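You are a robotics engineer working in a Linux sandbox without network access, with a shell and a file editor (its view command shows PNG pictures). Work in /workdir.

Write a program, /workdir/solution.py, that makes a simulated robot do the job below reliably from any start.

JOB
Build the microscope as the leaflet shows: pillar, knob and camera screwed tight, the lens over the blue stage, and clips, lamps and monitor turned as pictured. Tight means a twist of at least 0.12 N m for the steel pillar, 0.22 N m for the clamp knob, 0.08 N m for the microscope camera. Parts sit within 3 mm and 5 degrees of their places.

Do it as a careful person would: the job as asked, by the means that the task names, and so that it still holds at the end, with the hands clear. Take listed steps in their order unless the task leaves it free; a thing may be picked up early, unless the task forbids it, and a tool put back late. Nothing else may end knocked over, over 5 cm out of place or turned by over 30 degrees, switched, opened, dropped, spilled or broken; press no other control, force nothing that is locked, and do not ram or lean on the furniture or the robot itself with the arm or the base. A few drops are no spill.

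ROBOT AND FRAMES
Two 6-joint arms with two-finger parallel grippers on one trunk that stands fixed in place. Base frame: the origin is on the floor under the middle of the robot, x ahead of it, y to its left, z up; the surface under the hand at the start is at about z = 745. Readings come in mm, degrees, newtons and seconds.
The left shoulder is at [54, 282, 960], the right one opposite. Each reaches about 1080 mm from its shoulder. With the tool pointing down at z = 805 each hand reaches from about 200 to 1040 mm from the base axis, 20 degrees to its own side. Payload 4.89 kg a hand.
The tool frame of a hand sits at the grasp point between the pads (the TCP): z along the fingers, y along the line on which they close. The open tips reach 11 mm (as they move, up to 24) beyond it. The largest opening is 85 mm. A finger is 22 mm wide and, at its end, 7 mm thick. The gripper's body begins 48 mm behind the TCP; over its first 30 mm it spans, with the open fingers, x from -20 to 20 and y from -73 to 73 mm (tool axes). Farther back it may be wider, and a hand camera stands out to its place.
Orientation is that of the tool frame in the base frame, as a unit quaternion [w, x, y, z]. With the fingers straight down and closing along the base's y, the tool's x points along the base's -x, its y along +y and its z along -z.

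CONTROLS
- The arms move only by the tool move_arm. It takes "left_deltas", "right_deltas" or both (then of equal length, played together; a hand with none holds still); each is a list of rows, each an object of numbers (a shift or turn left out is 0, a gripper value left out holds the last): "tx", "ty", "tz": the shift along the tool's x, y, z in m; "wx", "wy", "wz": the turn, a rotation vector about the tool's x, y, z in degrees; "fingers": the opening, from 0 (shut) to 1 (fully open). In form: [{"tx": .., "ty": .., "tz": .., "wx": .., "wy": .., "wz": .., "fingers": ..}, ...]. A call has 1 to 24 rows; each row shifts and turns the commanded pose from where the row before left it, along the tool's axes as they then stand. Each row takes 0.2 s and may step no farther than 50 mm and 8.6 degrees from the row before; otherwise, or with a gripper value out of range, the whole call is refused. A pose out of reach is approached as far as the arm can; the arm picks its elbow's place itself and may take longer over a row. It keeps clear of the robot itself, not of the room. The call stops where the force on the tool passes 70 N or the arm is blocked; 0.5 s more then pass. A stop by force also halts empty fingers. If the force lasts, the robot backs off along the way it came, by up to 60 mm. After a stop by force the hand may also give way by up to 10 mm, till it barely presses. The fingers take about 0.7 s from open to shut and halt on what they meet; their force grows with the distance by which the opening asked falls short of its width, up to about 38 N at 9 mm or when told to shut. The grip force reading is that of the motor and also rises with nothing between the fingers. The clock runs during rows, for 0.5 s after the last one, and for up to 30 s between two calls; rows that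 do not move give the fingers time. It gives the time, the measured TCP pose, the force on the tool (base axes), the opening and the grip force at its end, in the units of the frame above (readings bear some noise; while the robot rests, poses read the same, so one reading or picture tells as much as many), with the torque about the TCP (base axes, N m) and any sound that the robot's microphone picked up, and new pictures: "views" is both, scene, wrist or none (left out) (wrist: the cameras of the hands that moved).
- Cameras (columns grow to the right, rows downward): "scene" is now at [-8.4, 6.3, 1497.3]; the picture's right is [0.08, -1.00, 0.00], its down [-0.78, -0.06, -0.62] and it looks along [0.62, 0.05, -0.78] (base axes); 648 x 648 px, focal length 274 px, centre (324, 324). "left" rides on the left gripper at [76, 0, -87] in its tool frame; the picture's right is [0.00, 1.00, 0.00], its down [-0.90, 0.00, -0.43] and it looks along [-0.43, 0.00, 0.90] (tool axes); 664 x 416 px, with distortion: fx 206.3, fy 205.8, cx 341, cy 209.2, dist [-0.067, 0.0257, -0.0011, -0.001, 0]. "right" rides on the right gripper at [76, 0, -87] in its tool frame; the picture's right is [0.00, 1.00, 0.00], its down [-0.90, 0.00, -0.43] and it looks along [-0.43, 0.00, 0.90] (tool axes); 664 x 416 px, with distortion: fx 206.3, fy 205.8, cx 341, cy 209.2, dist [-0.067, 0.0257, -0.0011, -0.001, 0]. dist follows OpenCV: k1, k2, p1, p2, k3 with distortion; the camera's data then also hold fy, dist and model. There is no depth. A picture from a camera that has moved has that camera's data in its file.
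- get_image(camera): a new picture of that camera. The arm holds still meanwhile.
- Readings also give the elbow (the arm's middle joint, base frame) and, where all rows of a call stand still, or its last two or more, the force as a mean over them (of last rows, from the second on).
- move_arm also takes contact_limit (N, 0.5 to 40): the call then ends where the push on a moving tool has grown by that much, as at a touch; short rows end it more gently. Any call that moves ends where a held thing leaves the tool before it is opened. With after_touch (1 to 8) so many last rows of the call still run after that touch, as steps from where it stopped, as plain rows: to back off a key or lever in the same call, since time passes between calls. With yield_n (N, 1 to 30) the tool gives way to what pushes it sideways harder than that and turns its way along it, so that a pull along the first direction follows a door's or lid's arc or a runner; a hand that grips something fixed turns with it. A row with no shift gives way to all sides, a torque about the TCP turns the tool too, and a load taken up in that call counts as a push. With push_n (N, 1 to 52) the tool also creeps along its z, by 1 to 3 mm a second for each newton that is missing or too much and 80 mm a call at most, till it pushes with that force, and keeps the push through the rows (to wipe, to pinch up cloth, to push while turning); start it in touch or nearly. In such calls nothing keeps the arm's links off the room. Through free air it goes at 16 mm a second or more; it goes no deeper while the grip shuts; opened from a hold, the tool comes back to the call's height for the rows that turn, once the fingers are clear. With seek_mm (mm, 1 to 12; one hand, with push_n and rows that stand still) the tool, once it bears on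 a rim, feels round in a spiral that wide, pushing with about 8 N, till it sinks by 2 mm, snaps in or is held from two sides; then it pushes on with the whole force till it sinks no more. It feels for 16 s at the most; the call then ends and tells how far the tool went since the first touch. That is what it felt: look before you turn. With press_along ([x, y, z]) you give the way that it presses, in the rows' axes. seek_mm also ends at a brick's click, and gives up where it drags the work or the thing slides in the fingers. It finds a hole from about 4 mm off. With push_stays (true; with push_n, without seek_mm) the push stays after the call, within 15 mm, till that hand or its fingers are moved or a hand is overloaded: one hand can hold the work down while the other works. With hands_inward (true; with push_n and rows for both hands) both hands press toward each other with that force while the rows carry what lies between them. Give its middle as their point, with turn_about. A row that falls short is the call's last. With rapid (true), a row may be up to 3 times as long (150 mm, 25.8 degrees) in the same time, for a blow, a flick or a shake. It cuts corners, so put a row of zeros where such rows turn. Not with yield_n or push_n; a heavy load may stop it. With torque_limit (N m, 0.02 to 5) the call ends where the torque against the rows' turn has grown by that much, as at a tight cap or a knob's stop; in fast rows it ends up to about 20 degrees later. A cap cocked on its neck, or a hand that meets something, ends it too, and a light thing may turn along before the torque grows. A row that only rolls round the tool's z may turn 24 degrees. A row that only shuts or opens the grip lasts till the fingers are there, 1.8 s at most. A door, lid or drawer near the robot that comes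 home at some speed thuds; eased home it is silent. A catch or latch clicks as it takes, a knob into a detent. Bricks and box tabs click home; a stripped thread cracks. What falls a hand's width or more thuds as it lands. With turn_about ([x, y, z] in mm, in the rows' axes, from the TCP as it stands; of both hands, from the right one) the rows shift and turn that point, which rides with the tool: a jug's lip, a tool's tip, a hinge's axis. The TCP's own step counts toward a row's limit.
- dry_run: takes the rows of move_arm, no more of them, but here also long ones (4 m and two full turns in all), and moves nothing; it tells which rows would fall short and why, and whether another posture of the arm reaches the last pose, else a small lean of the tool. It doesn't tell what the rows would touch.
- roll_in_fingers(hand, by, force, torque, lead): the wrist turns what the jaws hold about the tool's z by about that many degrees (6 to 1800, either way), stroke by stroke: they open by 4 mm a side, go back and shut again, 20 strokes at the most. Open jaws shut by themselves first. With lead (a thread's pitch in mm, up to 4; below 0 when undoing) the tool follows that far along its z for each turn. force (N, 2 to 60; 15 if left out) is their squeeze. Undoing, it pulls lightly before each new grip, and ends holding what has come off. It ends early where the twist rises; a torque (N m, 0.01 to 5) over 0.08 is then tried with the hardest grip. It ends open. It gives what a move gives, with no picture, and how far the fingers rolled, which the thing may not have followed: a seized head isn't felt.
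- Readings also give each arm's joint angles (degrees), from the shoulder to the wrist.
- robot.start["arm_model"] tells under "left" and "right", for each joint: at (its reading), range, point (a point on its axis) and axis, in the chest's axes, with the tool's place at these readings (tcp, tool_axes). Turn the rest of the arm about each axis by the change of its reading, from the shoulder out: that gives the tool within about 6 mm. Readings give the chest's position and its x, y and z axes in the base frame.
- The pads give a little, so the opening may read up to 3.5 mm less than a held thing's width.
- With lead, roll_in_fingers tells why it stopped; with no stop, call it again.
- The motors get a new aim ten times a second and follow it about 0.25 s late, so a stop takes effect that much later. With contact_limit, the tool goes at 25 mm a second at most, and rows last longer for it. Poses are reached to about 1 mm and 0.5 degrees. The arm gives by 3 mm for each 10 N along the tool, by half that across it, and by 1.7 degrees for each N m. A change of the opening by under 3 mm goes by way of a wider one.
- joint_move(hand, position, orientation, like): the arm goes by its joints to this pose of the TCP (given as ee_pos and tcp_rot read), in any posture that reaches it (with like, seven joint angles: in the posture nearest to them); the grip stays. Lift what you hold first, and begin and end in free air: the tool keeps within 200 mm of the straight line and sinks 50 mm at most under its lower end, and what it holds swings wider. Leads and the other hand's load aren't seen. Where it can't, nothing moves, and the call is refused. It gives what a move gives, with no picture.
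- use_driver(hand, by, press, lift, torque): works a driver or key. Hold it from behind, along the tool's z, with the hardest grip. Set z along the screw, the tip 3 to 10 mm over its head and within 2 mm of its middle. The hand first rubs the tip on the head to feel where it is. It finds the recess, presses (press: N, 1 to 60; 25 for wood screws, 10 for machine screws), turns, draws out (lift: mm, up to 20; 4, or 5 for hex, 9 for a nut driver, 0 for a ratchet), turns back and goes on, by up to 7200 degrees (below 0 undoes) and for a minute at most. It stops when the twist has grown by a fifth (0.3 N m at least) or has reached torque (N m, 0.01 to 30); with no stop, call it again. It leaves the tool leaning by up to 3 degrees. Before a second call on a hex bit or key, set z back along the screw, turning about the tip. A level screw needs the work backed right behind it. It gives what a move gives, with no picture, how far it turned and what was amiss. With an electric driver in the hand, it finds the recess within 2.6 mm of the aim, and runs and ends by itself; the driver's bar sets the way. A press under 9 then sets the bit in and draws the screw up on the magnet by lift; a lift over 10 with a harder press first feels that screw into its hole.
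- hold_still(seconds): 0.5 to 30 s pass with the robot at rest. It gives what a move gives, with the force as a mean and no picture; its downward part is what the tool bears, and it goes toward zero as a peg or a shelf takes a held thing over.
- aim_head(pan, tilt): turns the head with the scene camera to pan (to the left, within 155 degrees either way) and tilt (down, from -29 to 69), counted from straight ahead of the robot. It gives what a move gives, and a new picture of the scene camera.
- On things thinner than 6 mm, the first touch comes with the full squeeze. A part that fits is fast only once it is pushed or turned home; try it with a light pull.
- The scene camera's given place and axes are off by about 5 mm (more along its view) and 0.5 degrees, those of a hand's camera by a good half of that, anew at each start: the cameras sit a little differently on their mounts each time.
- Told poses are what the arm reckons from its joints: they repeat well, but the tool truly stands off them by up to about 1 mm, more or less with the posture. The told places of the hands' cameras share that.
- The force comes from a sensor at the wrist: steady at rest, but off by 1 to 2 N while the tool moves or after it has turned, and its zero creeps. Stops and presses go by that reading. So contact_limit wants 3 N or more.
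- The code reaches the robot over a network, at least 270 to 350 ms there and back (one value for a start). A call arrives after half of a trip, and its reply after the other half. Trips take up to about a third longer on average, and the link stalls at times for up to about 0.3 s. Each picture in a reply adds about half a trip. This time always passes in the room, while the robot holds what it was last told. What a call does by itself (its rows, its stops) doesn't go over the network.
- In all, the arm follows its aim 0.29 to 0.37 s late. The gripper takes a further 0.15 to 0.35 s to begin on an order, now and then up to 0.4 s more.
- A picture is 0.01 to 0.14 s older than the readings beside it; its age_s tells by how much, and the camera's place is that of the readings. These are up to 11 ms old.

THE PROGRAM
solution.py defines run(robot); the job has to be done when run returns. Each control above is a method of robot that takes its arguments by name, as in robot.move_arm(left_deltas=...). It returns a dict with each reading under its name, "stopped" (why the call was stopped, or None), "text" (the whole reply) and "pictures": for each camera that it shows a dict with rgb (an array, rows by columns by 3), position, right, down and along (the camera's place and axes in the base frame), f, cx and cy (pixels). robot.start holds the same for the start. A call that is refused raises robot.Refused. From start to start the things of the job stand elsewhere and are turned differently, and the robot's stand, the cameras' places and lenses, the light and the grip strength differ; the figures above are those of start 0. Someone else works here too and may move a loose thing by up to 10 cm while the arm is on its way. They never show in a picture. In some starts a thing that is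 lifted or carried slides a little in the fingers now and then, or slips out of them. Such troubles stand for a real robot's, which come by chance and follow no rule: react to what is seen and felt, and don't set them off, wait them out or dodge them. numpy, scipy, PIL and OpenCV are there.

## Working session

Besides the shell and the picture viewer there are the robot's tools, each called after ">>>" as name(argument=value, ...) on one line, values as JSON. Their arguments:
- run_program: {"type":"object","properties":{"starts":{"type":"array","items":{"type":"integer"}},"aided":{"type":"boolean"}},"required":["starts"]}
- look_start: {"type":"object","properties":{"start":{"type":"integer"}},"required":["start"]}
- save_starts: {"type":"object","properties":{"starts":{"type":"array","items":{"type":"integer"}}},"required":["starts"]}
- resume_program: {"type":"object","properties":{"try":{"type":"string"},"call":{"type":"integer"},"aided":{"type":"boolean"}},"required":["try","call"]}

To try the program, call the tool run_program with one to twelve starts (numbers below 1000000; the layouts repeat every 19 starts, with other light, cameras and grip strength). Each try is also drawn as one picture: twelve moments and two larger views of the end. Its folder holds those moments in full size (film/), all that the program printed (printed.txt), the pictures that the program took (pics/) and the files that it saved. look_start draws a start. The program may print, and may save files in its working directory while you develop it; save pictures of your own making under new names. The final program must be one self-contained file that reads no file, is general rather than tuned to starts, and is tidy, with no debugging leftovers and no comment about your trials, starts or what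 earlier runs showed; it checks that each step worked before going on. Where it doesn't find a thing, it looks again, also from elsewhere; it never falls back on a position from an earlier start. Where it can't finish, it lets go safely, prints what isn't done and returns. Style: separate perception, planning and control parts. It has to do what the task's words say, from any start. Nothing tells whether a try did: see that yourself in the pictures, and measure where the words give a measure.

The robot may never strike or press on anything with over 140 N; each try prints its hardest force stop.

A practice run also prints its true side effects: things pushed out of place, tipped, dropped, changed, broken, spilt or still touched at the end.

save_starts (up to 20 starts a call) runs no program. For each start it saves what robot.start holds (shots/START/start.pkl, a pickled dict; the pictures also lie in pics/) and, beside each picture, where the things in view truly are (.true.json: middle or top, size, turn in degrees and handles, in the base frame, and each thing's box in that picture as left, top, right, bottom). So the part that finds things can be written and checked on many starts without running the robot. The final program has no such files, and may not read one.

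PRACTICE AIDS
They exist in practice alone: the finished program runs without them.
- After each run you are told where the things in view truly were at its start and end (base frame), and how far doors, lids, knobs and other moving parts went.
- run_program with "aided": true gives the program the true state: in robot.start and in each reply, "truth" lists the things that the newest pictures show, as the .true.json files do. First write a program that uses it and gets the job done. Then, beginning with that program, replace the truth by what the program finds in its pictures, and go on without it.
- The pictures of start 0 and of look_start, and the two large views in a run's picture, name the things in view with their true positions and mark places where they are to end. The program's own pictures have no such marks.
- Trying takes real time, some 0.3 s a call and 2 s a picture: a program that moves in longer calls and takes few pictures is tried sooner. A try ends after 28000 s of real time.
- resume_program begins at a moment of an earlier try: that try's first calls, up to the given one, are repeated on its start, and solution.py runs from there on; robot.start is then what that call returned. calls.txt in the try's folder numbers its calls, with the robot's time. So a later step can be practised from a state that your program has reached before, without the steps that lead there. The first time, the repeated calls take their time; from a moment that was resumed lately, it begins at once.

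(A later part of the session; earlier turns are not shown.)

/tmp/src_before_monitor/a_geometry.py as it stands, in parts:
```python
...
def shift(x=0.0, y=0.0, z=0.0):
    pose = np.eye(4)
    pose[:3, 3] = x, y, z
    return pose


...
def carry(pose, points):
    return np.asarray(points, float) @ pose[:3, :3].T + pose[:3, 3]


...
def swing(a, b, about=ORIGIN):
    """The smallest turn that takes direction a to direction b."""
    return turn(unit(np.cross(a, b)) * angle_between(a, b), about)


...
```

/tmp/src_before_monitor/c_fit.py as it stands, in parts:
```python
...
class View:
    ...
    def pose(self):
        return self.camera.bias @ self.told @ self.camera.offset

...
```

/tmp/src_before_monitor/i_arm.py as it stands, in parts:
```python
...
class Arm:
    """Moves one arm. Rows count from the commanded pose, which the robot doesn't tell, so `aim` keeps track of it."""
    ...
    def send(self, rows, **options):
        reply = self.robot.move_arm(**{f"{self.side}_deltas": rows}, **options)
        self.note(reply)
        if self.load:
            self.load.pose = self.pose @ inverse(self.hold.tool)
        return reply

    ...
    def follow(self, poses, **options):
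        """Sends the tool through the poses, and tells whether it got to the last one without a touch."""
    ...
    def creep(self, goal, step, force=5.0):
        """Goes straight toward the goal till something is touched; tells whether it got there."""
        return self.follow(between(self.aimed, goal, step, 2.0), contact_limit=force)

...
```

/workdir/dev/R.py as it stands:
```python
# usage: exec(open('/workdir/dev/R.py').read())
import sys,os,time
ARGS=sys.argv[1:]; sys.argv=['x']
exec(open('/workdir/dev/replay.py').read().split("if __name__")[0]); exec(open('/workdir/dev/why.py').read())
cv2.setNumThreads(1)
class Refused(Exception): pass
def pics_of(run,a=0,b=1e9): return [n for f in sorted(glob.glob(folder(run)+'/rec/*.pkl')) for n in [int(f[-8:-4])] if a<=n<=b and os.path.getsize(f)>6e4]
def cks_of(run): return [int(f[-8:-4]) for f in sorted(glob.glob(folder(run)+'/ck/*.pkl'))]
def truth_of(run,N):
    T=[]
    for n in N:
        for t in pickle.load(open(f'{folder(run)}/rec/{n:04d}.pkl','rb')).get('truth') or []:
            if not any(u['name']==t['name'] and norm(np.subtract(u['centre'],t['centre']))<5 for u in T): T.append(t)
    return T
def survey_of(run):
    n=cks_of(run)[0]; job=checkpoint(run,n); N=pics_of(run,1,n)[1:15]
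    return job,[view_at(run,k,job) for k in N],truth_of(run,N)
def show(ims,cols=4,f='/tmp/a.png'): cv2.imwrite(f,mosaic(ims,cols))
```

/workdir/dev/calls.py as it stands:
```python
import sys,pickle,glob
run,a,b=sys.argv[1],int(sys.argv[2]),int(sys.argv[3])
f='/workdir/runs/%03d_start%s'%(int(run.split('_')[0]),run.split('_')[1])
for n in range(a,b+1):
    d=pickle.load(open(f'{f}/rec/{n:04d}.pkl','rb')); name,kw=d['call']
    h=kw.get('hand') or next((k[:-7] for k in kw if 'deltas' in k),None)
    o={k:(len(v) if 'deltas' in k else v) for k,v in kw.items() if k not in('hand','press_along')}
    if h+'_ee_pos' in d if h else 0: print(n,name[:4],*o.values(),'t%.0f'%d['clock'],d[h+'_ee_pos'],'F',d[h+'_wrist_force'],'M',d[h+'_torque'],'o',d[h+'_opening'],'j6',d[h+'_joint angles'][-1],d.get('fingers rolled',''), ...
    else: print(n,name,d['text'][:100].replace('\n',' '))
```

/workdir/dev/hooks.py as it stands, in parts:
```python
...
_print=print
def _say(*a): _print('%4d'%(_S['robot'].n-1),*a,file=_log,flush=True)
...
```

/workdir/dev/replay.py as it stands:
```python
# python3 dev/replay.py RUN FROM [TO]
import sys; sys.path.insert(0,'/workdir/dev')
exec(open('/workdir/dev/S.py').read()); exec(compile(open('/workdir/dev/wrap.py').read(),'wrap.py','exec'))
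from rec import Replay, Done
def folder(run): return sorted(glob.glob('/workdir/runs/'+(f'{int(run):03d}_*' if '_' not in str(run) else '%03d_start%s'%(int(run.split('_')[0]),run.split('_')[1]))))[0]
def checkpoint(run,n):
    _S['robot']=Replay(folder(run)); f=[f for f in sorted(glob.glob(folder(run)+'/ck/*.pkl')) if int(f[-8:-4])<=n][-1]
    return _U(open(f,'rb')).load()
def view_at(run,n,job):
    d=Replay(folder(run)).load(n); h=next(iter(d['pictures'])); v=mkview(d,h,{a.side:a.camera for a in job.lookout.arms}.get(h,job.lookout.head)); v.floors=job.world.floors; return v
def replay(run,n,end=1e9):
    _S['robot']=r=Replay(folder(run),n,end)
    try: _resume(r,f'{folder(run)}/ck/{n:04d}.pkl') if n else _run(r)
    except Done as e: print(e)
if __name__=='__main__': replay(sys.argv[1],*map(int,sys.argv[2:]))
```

```bash
cd /workdir; python3 dev/calls.py 26_125 676 688 | cut -c1-200; echo; python3 dev/calls.py 26_121 709 716 | cut -c1-200; for d in runs/02*; do echo -n "${d:5} "; awk '/==  microscope camera/{f=1} /==  small/{f=0} f' $d/trace.txt | grep "in hand\|lowered\|SEEK\|seated  micro" | sed 's/ *[0-9]* *//; s/seated.*off seat/S/' | head -5| tr '\n' ' '; echo; done | cut -c1-250; sed -n 160,179p src/b_kit.py
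```

```text
676 move 12 t1970 [628.8, -281.4, 820.1] F [0.0, -0.2, -1.6] M [0.04, 0.02, 0.0] o 44.0 j6 -19.0  
677 dry_run every row is in reach
678 move 24 t1976 [515.7, -20.0, 1004.9] F [-0.5, 0.5, -1.5] M [-0.05, -0.05, 0.06] o 44.0 j6 -16.0  
679 move 1 wrist t1977 [515.7, -20.1, 1005.0] F [-0.4, 0.6, -1.2] M [-0.06, -0.04, 0.06] o 44.0 j6 -16.0  
680 move 9 t1981 [515.0, -20.7, 976.0] F [-0.3, 0.6, -1.3] M [-0.06, 0.01, 0.06] o 44.0 j6 -15.7  
681 move 1 wrist t1982 [515.0, -20.7, 975.9] F [-0.1, 0.7, -1.3] M [-0.06, 0.03, 0.06] o 44.0 j6 -15.7  
682 move 7 t1986 [515.3, -21.1, 965.3] F [-0.2, 0.5, -1.0] M [-0.04, 0.01, 0.06] o 44.0 j6 -15.7  
683 move 10 5.0 t1988 [514.9, -20.8, 958.2] F [0.6, 0.3, 0.2] M [-0.03, 0.04, 0.0] o 44.0 j6 -15.7  stopped in row 10 (right hand): the force on the tool changed by as mu
684 move 4 t1991 [514.9, -20.8, 958.2] F [0.2, 0.3, 0.0] M [-0.04, 0.05, 0.01] o 55.9 j6 -15.7   heard: thud, thud, thud
685 move 10 t1994 [515.8, -20.5, 998.0] F [0.1, 0.1, -0.6] M [-0.02, 0.02, -0.03] o 55.9 j6 -15.7  
686 dry_run every row is in reach
687 move 14 t1999 [515.7, -20.5, 1033.6] F [0.3, -0.3, -0.4] M [0.02, 0.04, -0.04] o 55.9 j6 -1.6  
688 move 1 wrist t2000 [515.7, -20.5, 1033.5] F [0.2, -0.2, -0.2] M [-0.01, 0.01, -0.04] o 55.9 j6 -1.6  

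709 move 5 t2053 [319.3, 85.3, 786.7] F [-1.0, -1.0, -0.3] M [0.11, -0.18, -0.01] o 44.0 j6 11.1  
710 move 1 t2054 [319.3, 85.3, 786.7] F [-0.8, -0.7, -0.3] M [0.08, -0.13, 0.0] o 44.0 j6 11.1  
711 move 12 t2058 [318.9, 84.9, 810.3] F [-0.4, -0.7, -1.1] M [0.12, -0.07, -0.02] o 44.0 j6 11.1  
712 dry_run every row is in reach
713 move 21 t2062 [319.0, 85.7, 1005.2] F [-0.5, -0.1, -0.5] M [0.01, -0.1, -0.03] o 32.5 j6 11.3  stopped in row 12 (right hand): the held thing left the tool; the comm heard: thud
714 move 4 t2063 [319.2, 85.7, 1005.2] F [-0.8, 0.3, -0.3] M [-0.05, -0.16, -0.01] o 32.5 j6 11.3  
715 move 2 t2065 [319.2, 85.7, 1005.2] F [-0.6, 0.0, -0.1] M [0.0, -0.11, -0.01] o 52.4 j6 11.3  
716 move 9 t2068 [319.1, 85.7, 1034.9] F [-0.5, -0.1, -0.4] M [0.02, -0.12, -0.03] o 52.4 j6 11.3  
020_start59 in hand 0.68 [ 0.2 -0. 0. -0. 0.1 -0.6] in hand 0.60 [ 0. -0. -0. 0. 0.1 0.3] lowered 2.4 force [-0.3 -1.1  0.6] S [ 0. 0.5 2.5 0. -0. 0.4] S [ 0.2 0.7 -0. -0. -0. -119.5] 
020_start60 in hand 0.73 [ 0.1 -0.1 0. -0. 0.1 -0.8] in hand 0.66 [-0. -0.1 0.6 -0. 0.2 0.1] lowered 2.8 force [ 0.5 -0.3  1.7] S [ -0.1 -0.5 2.8 -0.1 0. 134.4] S [ 0.  0.2 -0.2 0.  0.1 -165.2] 
020_start63 
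020_start77 in hand 0.62 [-0. 0. 5.4 0. 0.4 0.6] in hand 0.59 [-0. -0. 0. -0. -0. -0.7] lowered 1.6 force [0.1 0.7 3.9] S [-0.1 0. 1.8 -0. -0. -0.2] S [ -0.  0.1 -0.6 0.  0. -118.9] 
020_start81 in hand 0.65 [ 0.7 0.1 0.4 0.6 -3.5 1.1] in hand 0.55 [-0.1 0.1 0. 0. -0.1 1.4] in hand 0.54 [0.1 0.1 0. 0. 0. 0.5] lowered 3.2 force [-0.9  1.   3.5] S [ 0. -0.4 3.6 -0. 0. 167.5] 
020_start84 in hand 0.69 [-0.1 0.1 -0. 0. -0. 0.4] in hand 0.73 [ 0. 0. 0. 0. 0. -0.3] lowered 1.4 force [-1.4 -0.2  3.7] S [ 0.4 -0.3 1.9 -0. -0. 135.4] S [ 2.7 0.1 -0.6 2.2 -1. -164.1] 
020_start92 in hand 0.68 [-0.1 -0. 1.2 0. -1.2 -0.1] in hand 0.68 [ 0.1 -0. 0. 0. 0.1 -0.1] lowered 2.0 force [ 3.7 -1.1  1.3] S [ 0.1 0. 2.3 -0. -0. 89.4] S [ 1.4 0. -0.8 0.4 0.1 59.8] 
020_start94 in hand 0.73 [-0.1 0. -0. 0. -0. 0.2] in hand 0.67 [ 0.1 0. 0. 0. 0.1 -0.2] lowered 2.4 force [-0.9 -0.9  0.6] S [ -0.2 -0.4 2.1 -0. 0. 150.6] S [ -0.2 -0.2 -0.8 -0. -0. -149.2] 
021_start103 
021_start61 in hand 0.68 [-0.2 -0. -0. 0. -0.2 -0.8] in hand 0.67 [-0. 0. 0. 0. -0.1 0.9] lowered 1.5 force [-1.   0.7 -0.9] S [ -0.3 0.1 1.2 0. -0. 135. ] S [ -0.2 0.3 -0.8 0.  0. -165. ] 
021_start64 in hand 0.69 [-0.1 0. 0. 0. -0.1 0.6] in hand 0.68 [-0. 0. 0. 0. -0. -0.1] lowered 2.4 force [1.8 0.  3.3] S [ -0. 0.1 2.8 -0. -0.1 120.1] S [ 0.2 0.4 0.4 0. 0. -90.1] 
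021_start67 in hand 0.58 [ 0.1 -0. 0. -0.3 0. 1. ] in hand 0.71 [-0.1 0.1 0.7 0.3 0.2 -1.1] lowered 2.5 force [-1.7  0.5  3.3] S [-0.9 0. 3. 0.6 -1.1 -0.4] S [ -1.2 0.1 0.5 2.3 -0.6 -119.9] 
021_start70 in hand 0.47 [ 0. 0.2 -0.1 0. -0.1 0.1] in hand 0.78 [-0.7 -0.1 0.8 -0.1 -3.5 0.1] in hand 0.75 [ 0.4 -0.1 0. -0. 0.2 -0.8] in hand 0.67 [ 0.3 -0.1 0. -0. 0.2 -0. ] lowered 2.4 force [ 1.4 -2.4  1.1] 
021_start72 in hand 0.73 [-0.1 -0. -0.7 -0. 0.9 -0.1] in hand 0.66 [0. 0.1 0. 0. 0. 0.7] lowered 2.4 force [0.9 0.  3.2] S [ 0.4 -0.2 2.6 -0. -0. 45. ] S [ 0.1 0.1 -0.2 -0. -0. -164. ] 
021_start74 in hand 0.64 [-0.2 -0. -0. 0. -0.1 0.2] in hand 0.66 [-0.3 -0. -0. 0. -0.1 -1. ] SEEK [-1.9 -4.  -3.3] lowered 1.3 force [2.6 0.5 6.1] S [-0.7 -2.4 2.8 0.9 -0.3 74.6] 
021_start82 in hand 0.65 [ 0.2 -0.1 0. -0. 0.1 -0.8] in hand 0.65 [ 0.2 -0. 0. -0. 0.1 0.8] lowered 2.3 force [-1.  -1.3  7.7] S [ 0.6 0.1 2.9 0. 0. -45. ] S [ 0.8 1.1 -0.5 1.5 -0.6 104.9] 
022_start97 
023_start113 in hand 0.66 [ 0.2 -0.1 0. -0. 0.1 -0.9] in hand 0.57 [-0. -0.1 -0. -0. 0. -0.4] lowered 2.2 force [-0.1 -1.9  0.6] S [ -0.2 -0.1 2.2 -0. 0. 148.5] S [ -0.4 -0.2 -0.6 0.  0. -150.2] 
023_start76 in hand 0.61 [-0. -0.3 -0.4 -0.7 0.2 -0.1] in hand 0.77 [-0.9 -0. 1.2 0.2 -3.1 -0.2] in hand 0.73 [-0.1 -0. 0.5 -0. -0.4 0. ] in hand 0.70 [-0.3 -0. -0. -0. -0.1 0.5] lowered 2.4 force [-0.7 -2.2  3.7] 
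023_start78 in hand 0.66 [-0. 0.1 -0. 0. 0. 1.3] in hand 0.54 [ 0.1 0.1 -0. 0. 0.1 -0.1] lowered 1.9 force [ 0.  -0.7  1.5] S [ -0.4 0.4 2.3 -0. -0. -14. ] S [ 0.3 0.1 0.1 -0.  0. -132.7] 
023_start79 in hand 0.64 [-0.2 0.1 -0. 0. -0.1 1.2] in hand 0.56 [-0.1 0.1 -0. 0. -0. -0.3] lowered 1.6 force [-0.2  1.7  0.3] S [ 0.1 -0.1 1.8 -0.1 -0. 136.6] S [ 0.3 0. -0.6 -0.  0. -162.2] 
023_start85 in hand 0.61 [-0. 0. 0.8 0. -1.4 0.8] in hand 0.59 [-0.3 0. -0. 0. -0.1 -0. ] lowered 3.3 force [ 1.9 -0.8  4.3] S [ -0.3 -0.2 3. -0. -0. 151.1] S [ -0.3 0.  0.5 0. -0. -148.3] 
023_start87 in hand 0.66 [-0.1 0. 0.7 0. -1.1 0.3] in hand 0.63 [-0.1 0. -0. 0. 0. -0.3] lowered 1.6 force [-1.1 -0.6  1.1] S [ -0.3 -0.1 1.2 -0. -0. 149.5] S [ 0.1 -0.3 -0.3 0.  0. -148.4] 
023_start88 in hand 0.67 [-0.1 0. 0. -0. -0. 0.6] in hand 0.64 [-0.1 0. 0. 0. -0. -0.2] lowered 3.1 force [-0.9  0.2  2.4] S [ -0.4 -0.2 3.  0.  0. -164.1] S [ -1.2 -0.3 0.7 -0.8 0.6 165.9] 
023_start90 in hand 0.67 [-0.1 0.1 -0. 0. -0. 1.3] in hand 0.68 [ 0. 0.1 0. 0. 0. -0.2] lowered 2.3 force [ 0.2 -0.1  1.3] S [ -0.5 0.5 3. -0. 0. 105.9] S [ 0.3 0.3 -0.2 -0. 0. -12.2] 
024_start79 
025_start114 in hand 0.68 [-0.7 0. -0.5 -0.4 0.1 0. ] in hand 0.80 [-2. -0.1 1.9 0.2 0.7 -0.3] in hand 0.67 [-0.2 -0. -0. 0. -0.1 0.5] in hand 0.61 [-0.4 0. -0. 0. -0.1 0.1] lowered 2.2 force [3.1 0.4 3.2] 
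025_start115 in hand 0.46 [-0.3 0. -0. 0. -0.2 1.1] in hand 0.51 [-0.1 0.1 -0. 0. -0.1 0.5] lowered 2.9 force [ 1.2 -0.9  2.1] S [-0.1 -0.4 2.6 0. -0. 0.9] S [ 0.3 -0.1 0.2 -0.  0. -117.2] 
025_start116 in hand 0.73 [-0. -0. 0. 0. 0. -0.8] in hand 0.61 [ 0.1 -0. 0. 0. 0.1 -0.2] lowered 2.2 force [-0.2 -1.4  4.2] S [-0. 0.4 2.3 -0. -0. -1.5] S [ 0.3 0.3 0.1 -0. -0. -120.5] 
025_start117 in hand 0.74 [-0.1 0. 0.6 0. 0.2 0.1] in hand 0.67 [-0.1 -0. -0. 0. -0. -0.4] lowered 1.4 force [ 1.1 -0.5 -0.5] S [ 0.2 0.1 1.8 -0. -0. 134.9] S [ 0.2 0.5 -0.7 -0. -0. -164.2] 
025_start118 in hand 0.67 [-0.5 0. -0. 0. -0.2 0.4] in hand 0.64 [ 0.2 0.1 0. 0. 0.1 -0.6] lowered 1.1 force [-2.2  0.9  1.2] S [ -0.4 0.2 0.7 -0. 0. 134.4] S [ -0.2 0.5 -0.6 0. -0. -164.6] 
025_start119 in hand 0.49 [ 0.1 0.1 -0. 0. 0.1 1.2] in hand 0.56 [-0.1 0.1 -0. 0. -0. 0.6] lowered 2.6 force [-1.8 -1.6  6.5] S [ -0.5 -1. 2.9 -1.5 -0. 136.5] S [ -0.1 -1.3 1.  1.6 -0.3 -162. ] 
025_start120 in hand 0.68 [-0.2 -0. -0. -0. -0.1 -0.8] in hand 0.66 [ 0.1 -0. 0. -0. 0.1 0.4] lowered 1.6 force [-0.3  3.5  2.2] S [ 0.3 -0.2 1.8 0. 0. -45.9] S [ 0.1 0.3 -1.2 -0. 0. 104. ] 
025_start122 in hand 0.68 [ 0.2 -0.1 0. -0. 0.1 -0.5] in hand 0.66 [-0.1 0. -0. 0. 0. 0.7] lowered 1.7 force [ 0.  -0.8  1.7] S [ -0.1 -0.2 2. 0. -0. -44.8] S [ 0.3 0.1 -0.2 -0. -0. -163.5] 
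026_start121 in hand 0.71 [ 0.1 -0. 0. 0. 0.1 -0.5] in hand 0.68 [-0.1 0.1 -0. 0. -0. 0.4] lowered 2.1 force [0.  1.2 2.2] S [ 0.1 0.5 2.8 -0. -0. -60.4] S [ 1.2 1.7 0.2 1.6 -0.3 -89.9] 
026_start123 in hand 0.70 [-0.1 0. 7.8 0. -1.2 0.1] in hand 0.65 [ 0. -0.1 0.6 0. 0.8 -0.9] lowered 2.4 force [1.3 0.3 2.1] S [ 0. 0. 2.9 -0. 0. 149.3] S [ -0.4 0.  0.4 0. -0. -151. ] 
026_start124 in hand 0.64 [ 0.2 0. 0.1 -0.2 0.2 0.6] in hand 0.66 [ 0.2 0.1 0.1 0. 0.1 -0.1] lowered 1.8 force [0.  0.6 0.3] S [ 0.2 -0.3 1.9 0. 0. 0.2] S [ 0.5 0. -0.4 -0.  0. -118.2] 
026_start125 in hand 0.61 [-0.2 0.1 0.8 0. -2.1 0.4] in hand 0.65 [-0.2 0. -0. 0. -0. -0.4] lowered 3.7 force [ 0.8 -0.2  1.2] S [ 0. -0.1 3.9 -0. -0. 121.7] S [ -0.1 -0. 4.4 -0. -0.1 117.7] 
026_start126 in hand 0.69 [-0.2 0.1 0.9 0. -2.4 0.5] in hand 0.62 [-0.2 0. -0. 0. -0. -0.3] lowered 3.0 force [1.9 1.2 2. ] S [-0.5 0.2 3.6 -0. -0. 14.8] S [ -0.2 0.2 1. -0. 0. 165.3] 
026_start127 in hand 0.72 [ 0.5 -0.2 0.3 -1.1 0.1 -0. ] in hand 0.77 [-1.8 -0. 1.7 -0.3 2.3 0.3] in hand 0.66 [-0.2 0.1 0. 0. -0.1 1. ] in hand 0.63 [-0. 0.1 -0. 0. -0. 0.2] lowered 3.1 force [-0.5  0.1  3. ] 
026_start128 in hand 0.71 [-0.2 0. 0.8 0. -1. 0.6] in hand 0.63 [-0.1 0. -0. 0. -0. -0.4] lowered 1.5 force [-1.5  0.4  5.3] S [ -0.3 0.2 2.4 -0. 0. 179.7] S [ 0.5 0.1 -0.2 -0. 0. -31.2] 
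026_start129 in hand 0.63 [-0.1 0.1 -0. 0. -0.1 1.2] in hand 0.61 [-0.2 0.1 -0. 0. -0.1 -0.2] lowered 1.2 force [ 0.3  0.7 -0.1] S [ -0.2 0.1 2.1 -0. -0. 135.8] S [ 0.3 0.5 -0.4 -0. -0. -163. ] 
    Block((-12, 12), (-81, -14), (0, 24), "white"), Block((14, 87), (-8, 8), (0, 13.5), "white"),
    post(13.5, 32, 3, at=(78.5, 0)), *(Rod((s * 12, -48, 12), (s * 26, -48, 12), 11, "dark") for s in (-1, 1))]),
    rests=(UPRIGHT, turn(168 * X), turn(-90 * Y)), entry=56, balance=(5, -40, 14),
    grips=(waist(0, 40, 40, [16, 26]), *LEVER_GRIPS, Grip((0, -75, 12), (0, -20, 12), 24, (35,), across=Z, cost=1.0)))
WASHER = Kind("brass washer", Shape([post(0, 3, 16.7, "brass", bore=4.2)], 1.5), rests=(UPRIGHT, ON_SIDE), period=0,
              reversible=True, grips=(waist(0, 3, 34, [-2.0]),), lean=1, entry=16, proud=2.3)
KNOB = Kind("clamp knob", Shape([post(0, 5.4, 11, "dark", bore=4, rims="a"), post(5.4, 19, 17.2, "dark", bore=4)], 1.5),
            rests=(UPRIGHT, ON_SIDE, UPSIDE_DOWN), period=0, grips=(waist(5.4, 19, 35, [5, 10, 14, 18]),),
            entry=13, proud=8, thread=Thread(1.25, 0.37), twins=(turn(180 * X, 9.5 * Z),))
LENS = Kind("zoom lens", Shape([post(0, 61, 17.3, "dark"), post(61, 73.5, 23, "steel"), post(73.5, 87, 15, "dark"),
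                                post(87, 92, 12.2, "steel")]),
            rests=(UPRIGHT, turn(85 * X), UPSIDE_DOWN), period=0,
            grips=(waist(61, 73.5, 46, [63.5]), waist(0, 58, 35, [42, 30], cost=0.3)), entry=62, play=(0.4, 0.1),
            balance=(0, 0, 50), twins=(turn(180 * X, 46 * Z),))
CAMERA = Kind("microscope camera", Shape([Block((-22, 22), (-22, 22), (6, 46), "red", soft=3),
                                          post(0, 6, 16, "steel", bore=12.3)]),
              rests=(UPRIGHT, ON_SIDE, UPSIDE_DOWN), period=90,
              grips=tuple(waist(6, 46, 44, [22, 30], across=axis) for axis in (X, Y)),
              entry=5.5, proud=2.5, thread=Thread(0.8, 0.12, press=16),
              twins=tuple(turn(spin, 26 * Z) for spin in (90 * X, -90 * X, 90 * Y, -90 * Y, 180 * X)))
```

```bash
cd /workdir; cat > /tmp/t2.py <<'EOF'
exec(open('/workdir/dev/R.py').read())
run='26_125'; job=checkpoint(run,656)
N=pics_of(run,678,693); _print(N)
cv2.imwrite('/tmp/b.png',np.vstack([np.hstack([view_at(run,n,job).rgb for n in N[i:i+2]]) for i in (0,2)])[...,::-1])
EOF
OMP_NUM_THREADS=1 python3 /tmp/t2.py
```

```text
[679, 681, 688, 692]
```

View /tmp/b.png

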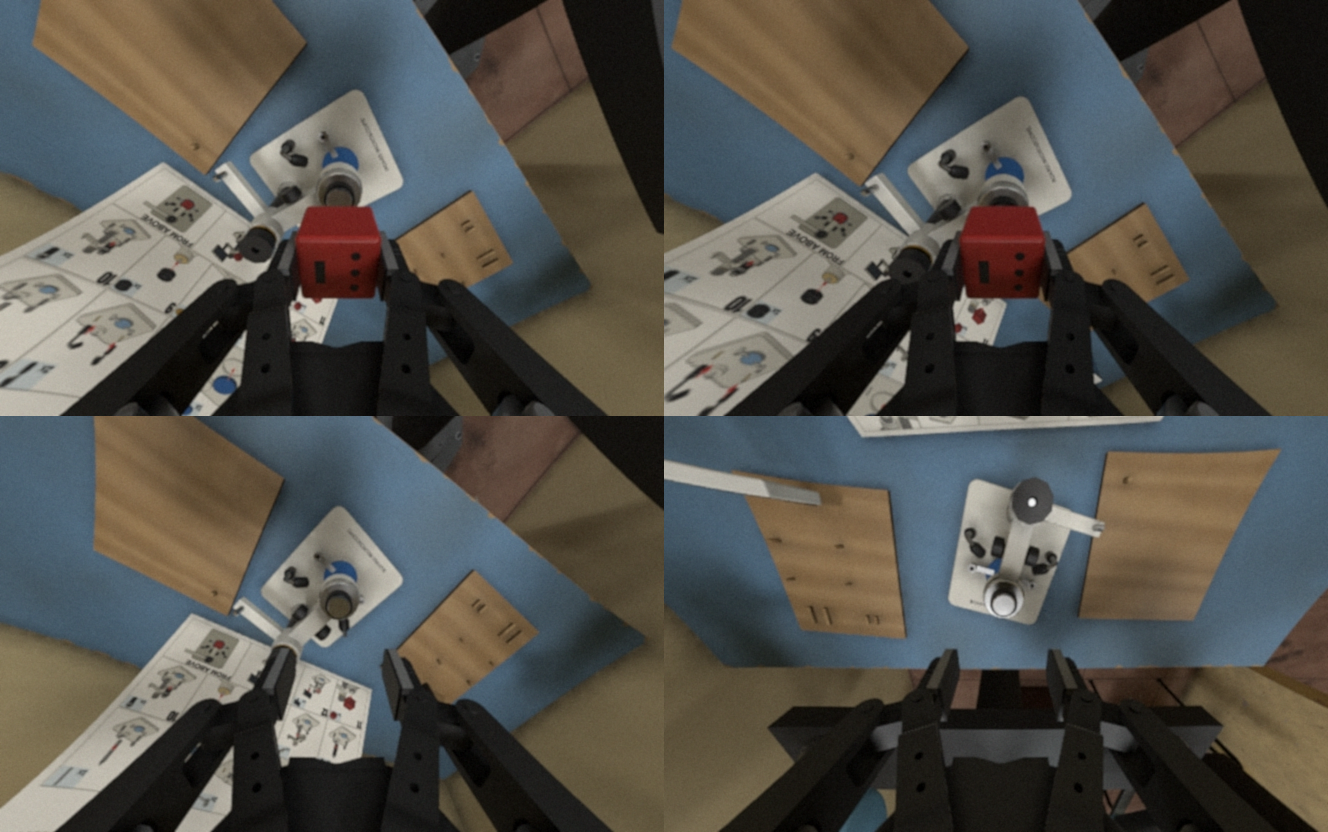

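```bash
cd /workdir; cat > dev/x1.py <<'EOF'
arm=Arm(robot,'right')
def tr():
    r=arm.send([{}],views='wrist'); return [(t['name'][-6:],t['centre'],t['tilt']) for t in r['truth'] if t['name'].split()[-1] in('camera','lens')]
_say(tr(),arm.pose[:3,3],arm.pose[:3,2])
start=arm.aimed
for dx,dy in [(0,0)]+[(x,y) for x in (-3,-1.5,0,1.5,3) for y in (-3,-1.5,0,1.5,3)]+[(0,0)]:
    p=shift(dx,dy)@start
    arm.follow([p,p]); f=arm.force
    ok=arm.creep(shift(z=-12)@p,1,4)
    _say(dx,dy,ok,(arm.pose-start)[:3,3],arm.force-f, tr() if dx==dy==0 else '')
    arm.follow([shift(z=6)@arm.aimed]*2)
_say(tr())
EOF
echo /workdir/dev/x1.py > dev/resume.txt
```

```text
(no output)
```

>>> resume_program(try="026_start125", call=682, aided=true)

```text
start 125: the program ran to its end; ended at 2144 s after 86 calls; force stops 0; side effects: ms camera is still touched; picture: runs/027_start125/film.png
truly, at the start (base frame, mm): microscope base middle [540.0, -24.0, 764.0], turned -106.0 degrees; stage plate middle [440.0, 345.0, 766.0], turned -95.0 degrees; stage clip middle [585.0, 118.0, 754.0], turned -19.0 degrees; spot lamp middle [334.0, 366.0, 753.0], turned -2.0 degrees; stage clip middle [392.0, 133.0, 754.0], turned 122.0 degrees; spot lamp middle [534.0, 332.0, 763.0], turned -123.0 degrees; spacer sleeve middle [761.0, -301.0, 759.0], turned -91.0 degrees; focus arm middle [515.0, -333.0, 775.0], turned -91.0 degrees; brass washer middle [430.0, 240.0, 764.0], turned -95.0 degrees; zoom lens middle [764.0, -412.0, 766.0], turned -111.0 degrees; small monitor middle [637.0, 281.0, 814.0], turned -95.0 degrees; steel pillar middle [660.0, -206.0, 828.0], turned -91.0 degrees; clamp knob middle [353.0, -276.0, 754.0], turned 58.0 degrees; microscope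 camera middle [630.0, -280.0, 778.0], turned -161.0 degrees; parts board middle [560.0, -289.0, 756.0], turned -91.0 degrees; microscope leaflet middle [817.0, -25.0, 878.0], turned -88.0 degrees
truly, at the end (base frame, mm): microscope base middle [540.0, -25.0, 764.0], turned -106.0 degrees; stage plate middle [517.0, -18.0, 767.0], turned -133.0 degrees; stage clip middle [507.0, -54.0, 773.0], turned 74.0 degrees; spot lamp middle [543.0, -82.0, 803.0], turned 110.0 degrees; stage clip middle [528.0, 18.0, 773.0], turned -105.0 degrees; spot lamp middle [573.0, 22.0, 803.0], turned -142.0 degrees; spacer sleeve middle [613.0, -46.0, 817.0], turned -37.0 degrees; focus arm middle [555.0, -61.0, 882.0], turned -106.0 degrees; brass washer middle [613.0, -46.0, 903.0], turned -118.0 degrees; zoom lens middle [517.0, -18.0, 870.0], turned -56.0 degrees; small monitor middle [637.0, 281.0, 814.0], turned -95.0 degrees; steel pillar middle [613.0, -46.0, 845.0], turned -79.0 degrees; clamp knob middle [613.0, -46.0, 914.0], turned 50.0 degrees; microscope camera middle [510.0, -25.0, 945.0], turned -136.0 degrees; peg board middle [527.0, 281.0, 759.0], turned -95.0 degrees; microscope leaflet middle [817.0, -25.0, 878.0], turned -88.0 degrees
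END calls 87 pictures 5 real 191 cpu 2 mem 92
```

```bash
cd /workdir; cat runs/027_start125/trace.txt | cut -c1-200
```

```text
   1 [('m lens', [516.0, -20.0, 870.0], 0), ('camera', [515.0, -21.0, 946.0], 2)] [515.1 -20.9 965.2] [-0. -0. -1.]
   3   touch 4.7 short [ 0.4 -0.7  1.8]
   4 0 0 False [-0.1  0.  -7.3] [ 0.4 -0.7  1.8] [('m lens', [516.0, -20.0, 870.0], 0), ('camera', [515.0, -21.0, 939.0], 2)]
   7   touch 5.0 short [-0.5 -0.4  2. ]
   7 -3 -3 False [-3.4 -3.1 -7. ] [-0.5 -0.4  2. ] 
  10   touch 5.0 short [0.5 0.1 2.5]
  10 -3 -1.5 False [-3.  -2.1 -7. ] [0.5 0.1 2.5] 
  13   touch 5.0 short [0.2 0.8 1.4]
  13 -3 0 False [-3.6 -0.3 -7. ] [0.2 0.8 1.4] 
  16   touch 4.8 short [ 0.6 -0.2  1.3]
  16 -3 1.5 False [-3.9  0.8 -7.3] [ 0.6 -0.2  1.3] 
  19   touch 4.9 short [-0.7  0.3  2.3]
  19 -3 3 False [-4.4  2.5 -7.3] [-0.7  0.3  2.3] 
  22   touch 5.2 short [-0.3  0.   1.7]
  22 -1.5 -3 False [-2.6 -4.  -7. ] [-0.3  0.   1.7] 
  25   touch 5.2 short [0.4 0.2 2.6]
  25 -1.5 -1.5 False [-2.9 -2.2 -7. ] [0.4 0.2 2.6] 
  28   touch 5.2 short [-0.5  0.1  1.4]
  28 -1.5 0 False [-3.1 -1.4 -7.2] [-0.5  0.1  1.4] 
  31   touch 5.5 short [0.6 0.2 2. ]
  31 -1.5 1.5 False [-3.6  0.3 -7.1] [0.6 0.2 2. ] 
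  34   touch 5.7 short [-0.3  0.4  3.1]
  34 -1.5 3 False [-4.   1.2 -7.2] [-0.3  0.4  3.1] 
  37   touch 5.3 short [0.5 0.  1.8]
  37 0 -3 False [-1.8 -4.5 -7.2] [0.5 0.  1.8] 
  40   touch 5.7 short [ 0.3 -0.5  2.4]
  40 0 -1.5 False [-2.2 -3.6 -7.2] [ 0.3 -0.5  2.4] 
  43   touch 5.6 short [-0.3 -0.1  1.7]
  44 0 0 False [-2.5 -1.8 -7.3] [-0.3 -0.1  1.7] [('m lens', [516.0, -19.0, 870.0], 0), ('camera', [513.0, -22.0, 939.0], 2)]
  47   touch 6.1 short [-0.1 -0.3  2.4]
  47 0 1.5 False [-3.  -0.6 -7.1] [-0.1 -0.3  2.4] 
  50   touch 6.3 short [0.4 0.3 2.4]
  50 0 3 False [-3.4  0.8 -7.2] [0.4 0.3 2.4] 
  53   touch 6.5 short [-0.4  0.   1.2]
  53 1.5 -3 False [-1.7 -5.7 -7. ] [-0.4  0.   1.2] 
  56   touch 6.4 short [ 0.7 -0.1  1.3]
  56 1.5 -1.5 False [-2.  -3.8 -7.2] [ 0.7 -0.1  1.3] 
  59   touch 6.7 short [-0.8 -0.2  2.9]
  59 1.5 0 False [-2.3 -2.8 -7.2] [-0.8 -0.2  2.9] 
  62   touch 6.7 short [0.3 0.2 1.1]
  62 1.5 1.5 False [-2.1 -1.1 -7. ] [0.3 0.2 1.1] 
  65   touch 7.0 short [0.5 0.  1.4]
  65 1.5 3 False [-2.3 -0.2 -7. ] [0.5 0.  1.4] 
  68   touch 7.0 short [ 0.1 -0.3  1.3]
  68 3 -3 False [-1.3 -5.8 -7.2] [ 0.1 -0.3  1.3] 
  71   touch 7.5 short [-0.1  0.6  1.2]
  71 3 -1.5 False [-1.4 -4.9 -7. ] [-0.1  0.6  1.2] 
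  74   touch 7.7 short [ 0.5 -0.7  2.5]
  74 3 0 False [-1.4 -4.  -7.1] [ 0.5 -0.7  2.5] 
  77   touch 7.9 short [0.3 0.8 2.3]
  77 3 1.5 False [-2. -2. -7.] [0.3 0.8 2.3] 
  80   touch 8.5 short [-0.4  0.4  1.9]
  80 3 3 False [-2.5 -1.2 -7.1] [-0.4  0.4  1.9] 
  83   touch 8.3 short [ 1.1 -0.2  2.3]
  84 0 0 False [-5.1 -4.2 -7. ] [ 1.1 -0.2  2.3] [('m lens', [516.0, -18.0, 870.0], 0), ('camera', [510.0, -25.0, 939.0], 2)]
  86 [('m lens', [517.0, -18.0, 870.0], 0), ('camera', [510.0, -25.0, 945.0], 2)]
  86 !! END calls 87 pictures 5 real 191 cpu 2 mem 92
```

```bash
cd /workdir; grep -m2 "^stopped" runs/027_start125/replies.txt; grep -h "^stopped" runs/026_*/replies.txt | sed 's/[0-9.]\+/N/g; s/left\|right/S/' | sort | uniq -c | cut -c1-400; cat src/c_*.py | sed -n 60,215p; grep -n "class Block" -A52 src/a_*.py
```

```text
stopped in row 11 (right hand): the force on the tool changed by as much as was asked; the commanded pose now lies on the row's line, as far along as the tool got
stopped in row 11 (right hand): the force on the tool changed by as much as was asked; the commanded pose now lies on the row's line, as far along as the tool got
     10 stopped in row N (S hand): it sank and bears again, or is held from two sides; the commanded pose is now the measured one
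     70 stopped in row N (S hand): the force on the tool changed by as much as was asked; the commanded pose now lies on the row's line, as far along as the tool got
      2 stopped in row N (S hand): the held thing left the tool; the commanded pose is now the measured one
     32 stopped: the twist at the wrist rose to the torque asked for
        return ((pixels > border) & (pixels < np.array(self.rgb.shape[1::-1]) - 1 - border)).all(-1)

    def sees(self, points, others=()):
        """Whether the points are in the picture with neither the hand nor another body before them."""
        seen = self.frames(self.project(points))
        for other, margin in [(body, 1.2) for body in self.foreground] + [(body, -0.3) for body in others]:
            seen[seen] = ~other.hides(points[seen], self.eye, margin)
        return seen


def sample(image, pixels, mode=cv2.INTER_LINEAR):
    return cv2.remap(image, pixels.astype(np.float32), None, mode, borderMode=cv2.BORDER_REPLICATE)


@lru_cache(maxsize=16)
def slopes_of(view):
    """The picture's gradients to the right and downward, in 64ths of a grey level per pixel."""
    smooth = cv2.GaussianBlur((view.rgb.astype(np.float32) / 255) ** 0.8, (0, 0), 0.6)
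    return [cv2.Scharr(smooth, -1, dx, 1 - dx, scale=255 * 2).astype(np.int16) for dx in (1, 0)]


class Outline:
    """The edges of a body that a view should show, and where it shows them."""

    def __init__(self, body, view, others=(), masked=True):
        self.body, self.view = body, view
        eye = carry(inverse(body.pose), view.eye)
        points, tangents = body.shape.outline(eye)
        shown = ~body.shape.hides(points, eye)
        self.whole = int(shown.sum())
        if masked:
            shown[shown] = view.sees(carry(body.pose, points[shown]), others)
        self.local, self.tangents = points[shown], tangents[shown]
        self.count = len(self.local)
        if self.count:
            self.place()
            self.trust = self.clearness()

    def place(self):
        self.points = carry(self.body.pose, self.local)
        nudged = self.view.project(self.points + np.vstack([ORIGIN, 0.05 * np.eye(3)])[:, None])
        self.pixels = nudged[0]
        per_mm = (nudged[1:] - self.pixels) / 0.05
        along = np.einsum("ink,ni->nk", per_mm, self.tangents @ self.body.pose[:3, :3].T)
        self.along = unit(along)
        self.across = self.along[:, ::-1] * [1, -1]
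        self.pull = np.einsum("ink,nk->ni", per_mm, self.across)
        self.stretch = np.minimum(np.linalg.norm(along, axis=1) / (np.linalg.norm(self.pull, axis=1) + 1e-9), 1)

    def clearness(self):
        """Lower for an edge that runs so near beside another one that the two blur together."""
        first, second = cKDTree(self.pixels).query_pairs(4.0, output_type="ndarray").T
        apart = np.abs(((self.pixels[second] - self.pixels[first]) * self.across[first]).sum(1))
        beside = (np.abs((self.across[first] * self.across[second]).sum(1)) > 0.94) & (apart > 0.7) & (apart < 3.2)
        trust = np.ones(self.count)
        trust[first[beside]] = trust[second[beside]] = 0.2
        return trust

    def match(self, search):
        """Finds for each sample the likeliest edge within so many pixels across it."""
        self.place()
        steps = np.arange(-np.ceil(search) - 0.5, np.ceil(search) + 0.6, 0.5)
        grid = self.pixels[:, None] + steps[:, None] * self.across[:, None]
        gx, gy = (sample(slope, grid, cv2.INTER_CUBIC) / np.float32(64) for slope in slopes_of(self.view))
        nx, ny = self.across.T.astype(np.float32)[:, :, None, None]
        strength = np.sqrt(((gx * nx + gy * ny) ** 2).sum(2))
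        askew = ((gx * ny - gy * nx) ** 2).sum(2)
        quality = (strength ** 2 / (strength ** 2 + 4 * askew + 9))[:, 1:-1]
        before, here, after = strength[:, :-2], strength[:, 1:-1], strength[:, 2:]
        quality = quality * ((here >= before) & (here > after))
        best = (quality * here ** 0.3 * np.exp(-(steps[1:-1] / search) ** 2)).argmax(1)
        pick = np.arange(self.count), best
        bend = np.minimum(before[pick] - 2 * here[pick] + after[pick], -1e-6)
        self.miss = steps[best + 1] + 0.25 * np.clip((before[pick] - after[pick]) / bend, -1, 1)
        self.quality = quality[pick]
        self.weight = self.quality * self.trust * self.stretch / (1 + (self.miss / (0.3 * search)) ** 2)

    def rows(self, axes):
        """Pixels that each sample moves across its edge per mm and degree of the body's motion in these axes."""
        spin = np.radians(np.cross(self.points - axes[:3, 3], self.pull))
        return np.hstack([self.pull @ axes[:3, :3], spin @ axes[:3, :3]])


def outlines_of(body, views, others=()):
    return [outline for outline in (Outline(body, view, others) for view in views) if outline.count > 5]


def agreement(body, views, others=(), slack=1.2):
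    """The share of a body's edges that the views show where they should be; less if they all lie at one end of it."""
    outlines = outlines_of(body, views, others)
    doubt = 0.04 * max((outline.whole for outline in outlines), default=1)
    found, total = np.zeros(2), np.zeros(2)
    for outline in outlines:
        outline.match(2.0)
        counts, halves = outline.stretch * np.sqrt(outline.trust), body.shape.half_of(outline.local)
        found += np.bincount(halves, counts * outline.quality * np.exp(-(outline.miss / slack) ** 2), 2)
        total += np.bincount(halves, counts, 2)
    share = found.sum() / (total.sum() + 2 * doubt)
    return min(share, 1.5 * ((found + 3 * doubt * share) / (total + 3 * doubt)).min())


def twist(step):
    return shift(*step[:3]) @ turn(step[3:])


def motion_to_fit(bodies, views, play, others, axes, searches):
    """The motion that lays the edges of the bodies, moved as one, on those of the views.

    `play` is how far they may plausibly shift along and turn about each axis, or else rows of such motions.
    """
    play = np.diag(play) if np.ndim(play) == 1 else play
    stiffness = np.linalg.inv(play.T @ play + 1e-6 * np.eye(6))
    moved, total = [Body(body.shape, body.pose) for body in bodies], np.zeros(6)
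    for count, search in enumerate(np.repeat(searches, 2)):
        if count % 4 == 0:
            outlines = [outline for body in moved
                        for outline in outlines_of(body, views, [*others, *(b for b in moved if b is not body)])]
        left, right = stiffness.copy(), -stiffness @ total
        for outline in outlines:
            outline.match(search)
            rows = outline.rows(axes)
            weighted = rows.T * outline.weight / (0.5 * search) ** 2
            left += weighted @ rows
            right += weighted @ outline.miss
        total += np.linalg.solve(left, right)
        motion = axes @ twist(total) @ inverse(axes)
        for body, start in zip(moved, bodies):
            body.pose = motion @ start.pose
    return motion


def fit(body, views, play, others=(), axes=None, searches=(5, 3, 2, 1.5)):
    """A copy of the body, fitted to the views; unless other axes are given, they stand upright at its middle."""
    axes = shift(*body.middle) if axes is None else axes
    return Body(body.shape, motion_to_fit([body], views, play, others, axes, searches) @ body.pose)


def calibrate(views, base):
    """Finds how a hand's camera sits from views of the base and of the open pads; gives the base's pose."""
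    camera, base = views[0].camera, Body(base.shape, base.pose)
    first, axes = base.pose, shift(*base.middle)
    total = np.r_[np.zeros(6), camera.offset[:3, 3], rotvec_of(camera.offset)]
    for search in (10, 8, 6, 5, 4, 3, 3, 2, 2, 1.5, 1.5):
        fine = search <= 3
        stiffness = np.diag(1 / np.array([20, 20, 1 if fine else 0.05, 0.02, 0.02, 10, 4, 4, 6, 0.2, 0.2, 0.2]) ** 2)
        left, right = stiffness.copy(), -stiffness @ total
        pads = [Outline(Body(OPEN_PADS, view.hand.pose), view, masked=False) for view in views if fine]
        for outline in outlines_of(base, views) + pads:
            outline.match(search)
            rows = np.hstack([outline.rows(axes) * (outline.body is base), -outline.rows(outline.view.pose)])
            weighted = rows.T * outline.weight / (0.5 * search) ** 2 * (1 if outline.body is base else 0.2)
            left += weighted @ rows
            right += weighted @ outline.miss
        total += np.linalg.solve(left, right)
        base.pose, camera.offset = axes @ twist(total[:6]) @ inverse(axes) @ first, twist(total[6:])
    return base.pose
162:class Block:
163-    """A box over three ranges. `soft` rounds all of its edges, `corner` the upright ones alone."""
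164-    x: tuple
165-    y: tuple
166-    z: tuple
167-    colour: str = None
168-    soft: float = 0.0
169-    corner: float = 0.0
170-    pose: np.ndarray = field(default_factory=lambda: np.eye(4))
171-
172-    def __post_init__(self):
173-        ranges = np.sort(np.array([self.x, self.y, self.z], float))
174-        self.half = (ranges[:, 1] - ranges[:, 0]) / 2
175-        self.pose = self.pose @ shift(*ranges.mean(1))
176-
177-    def planes(self):
178-        normals = np.vstack([np.eye(3), -np.eye(3)])
179-        points = normals * (self.half - 0.3 * self.soft)
180-        if self.corner:
181-            signs = np.array([(i, j, 0) for i in (-1, 1) for j in (-1, 1)])
182-            normals = np.vstack([normals, unit(signs)])
183-            points = np.vstack([points, signs * (self.half - 0.33 * self.corner)])
184-        return normals @ self.pose[:3, :3].T, carry(self.pose, points)
185-
186-    def edges(self, spacing):
187-        core, rows = self.half - self.soft, []
188-        inner = self.half - [self.corner, self.corner, self.soft] if self.corner else core
189-        for k, axis in enumerate(np.eye(3)):
190-            half, radius = (inner, self.corner) if self.corner and k == 2 else (core, self.soft)
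191-            for signs in itertools.product((-1, 1), repeat=2):
192-                side = np.insert(signs, k, 0)
193-                a, b = carry(self.pose, [side * half - axis * inner, side * half + axis * inner])
194-                rows.append(line_edge(a, b, spacing, radius, radius, self.pose[:3, :3] @ unit(side)))
195-        return np.vstack(rows)
196-
197-    def rim(self, level):
198-        """Points in order round the bottom face (level -1) or the top face (level 1)."""
199-        bearings = np.radians([quarter + step for quarter in range(0, 450, 90) for step in (1, 30, 60, 89)])
200-        out = np.column_stack([np.cos(bearings), np.sin(bearings), 0 * bearings])
201-        corners = np.sign(out) * (self.half - self.corner) + self.corner * out + level * self.half * Z
202-        return carry(self.pose, np.linspace(corners[:16], corners[1:17], 24, axis=1).reshape(-1, 3))
203-
204-    def skin(self, spacing):
205-        steps = [np.linspace(-1, 1, int(2 * h / spacing) + 2) for h in self.half]
206-        grid = np.stack(np.meshgrid(*steps), -1).reshape(-1, 3)
207-        return carry(self.pose, grid[np.abs(grid).max(1) == 1] * self.half)
208-
209-
210-def post(z0, z1, radius, colour=None, at=(0, 0), **options):
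211-    return Rod((*at, z0), (*at, z1), radius, colour, **options)
212-
213-
214-class Shape:
```

```bash
cd /workdir; cat > dev/x1.py <<'EOF'
arm=Arm(robot,'right')
def tr():
    r=arm.send([{}],views='wrist'); return [(t['name'][-6:],t['centre'],t['tilt']) for t in r['truth'] if t['name'].split()[-1] in('camera','lens')]
_say(tr(),arm.pose[:3,3],arm.pose[:3,2]*57.3)
start=arm.aimed
level=swing(start[:3,2],-Z,carry(start,44*Z))@start
for s in (start,level):
  _say('GRID')
  for dx,dy in [(x,y) for x in (-0.5,0.5,1.5,2.5,3.5) for y in (-0.7,0.3,1.3,2.3,3.3)]:
    p=shift(dx,dy)@s
    arm.follow([p,p]); f=arm.force
    ok=arm.creep(shift(z=-12)@p,1,3)
    _say('P',dx,dy,ok,(arm.pose-s)[:3,3],arm.force-f)
    arm.follow([shift(z=6)@arm.aimed]*2); arm.aim=arm.told
  _say('P',tr())
EOF
```

```text
(no output)
```

>>> resume_program(try="026_start125", call=682, aided=true)

```text
start 125: the program ran to its end; ended at 2280 s after 153 calls; force stops 0; side effects: ms camera is still touched; picture: runs/028_start125/film.png
truly, at the start (base frame, mm): microscope base middle [540.0, -24.0, 764.0], turned -106.0 degrees; stage plate middle [440.0, 345.0, 766.0], turned -95.0 degrees; stage clip middle [585.0, 118.0, 754.0], turned -19.0 degrees; spot lamp middle [334.0, 366.0, 753.0], turned -2.0 degrees; stage clip middle [392.0, 133.0, 754.0], turned 122.0 degrees; spot lamp middle [534.0, 332.0, 763.0], turned -123.0 degrees; spacer sleeve middle [761.0, -301.0, 759.0], turned -91.0 degrees; focus arm middle [515.0, -333.0, 775.0], turned -91.0 degrees; brass washer middle [430.0, 240.0, 764.0], turned -95.0 degrees; zoom lens middle [764.0, -412.0, 766.0], turned -111.0 degrees; small monitor middle [637.0, 281.0, 814.0], turned -95.0 degrees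; steel pillar middle [660.0, -206.0, 828.0], turned -91.0 degrees; clamp knob middle [353.0, -276.0, 754.0], turned 58.0 degrees; microscope camera middle [630.0, -280.0, 778.0], turned -161.0 degrees; parts board middle [560.0, -289.0, 756.0], turned -91.0 degrees; microscope leaflet middle [817.0, -25.0, 878.0], turned -88.0 degrees
truly, at the end (base frame, mm): microscope base middle [540.0, -25.0, 764.0], turned -106.0 degrees; stage plate middle [517.0, -18.0, 767.0], turned -133.0 degrees; stage clip middle [507.0, -54.0, 773.0], turned 74.0 degrees; spot lamp middle [544.0, -81.0, 803.0], turned 110.0 degrees; stage clip middle [528.0, 18.0, 773.0], turned -105.0 degrees; spot lamp middle [573.0, 21.0, 803.0], turned -142.0 degrees; spacer sleeve middle [613.0, -46.0, 817.0], turned -37.0 degrees; focus arm middle [555.0, -59.0, 882.0], turned -107.0 degrees; brass washer middle [613.0, -46.0, 903.0], turned -118.0 degrees; zoom lens middle [518.0, -17.0, 870.0], turned -57.0 degrees; small monitor middle [637.0, 281.0, 814.0], turned -95.0 degrees; clamp knob middle [613.0, -46.0, 914.0], turned 50.0 degrees; microscope camera middle [518.0, -18.0, 945.0], turned -136.0 degrees; peg board middle [527.0, 281.0, 759.0], turned -95.0 degrees; microscope leaflet middle [817.0, -25.0, 878.0], turned -88.0 degrees; parts board middle [560.0, -289.0, 756.0], turned -91.0 degrees
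END calls 154 pictures 3 real 417 cpu 2 mem 93
```

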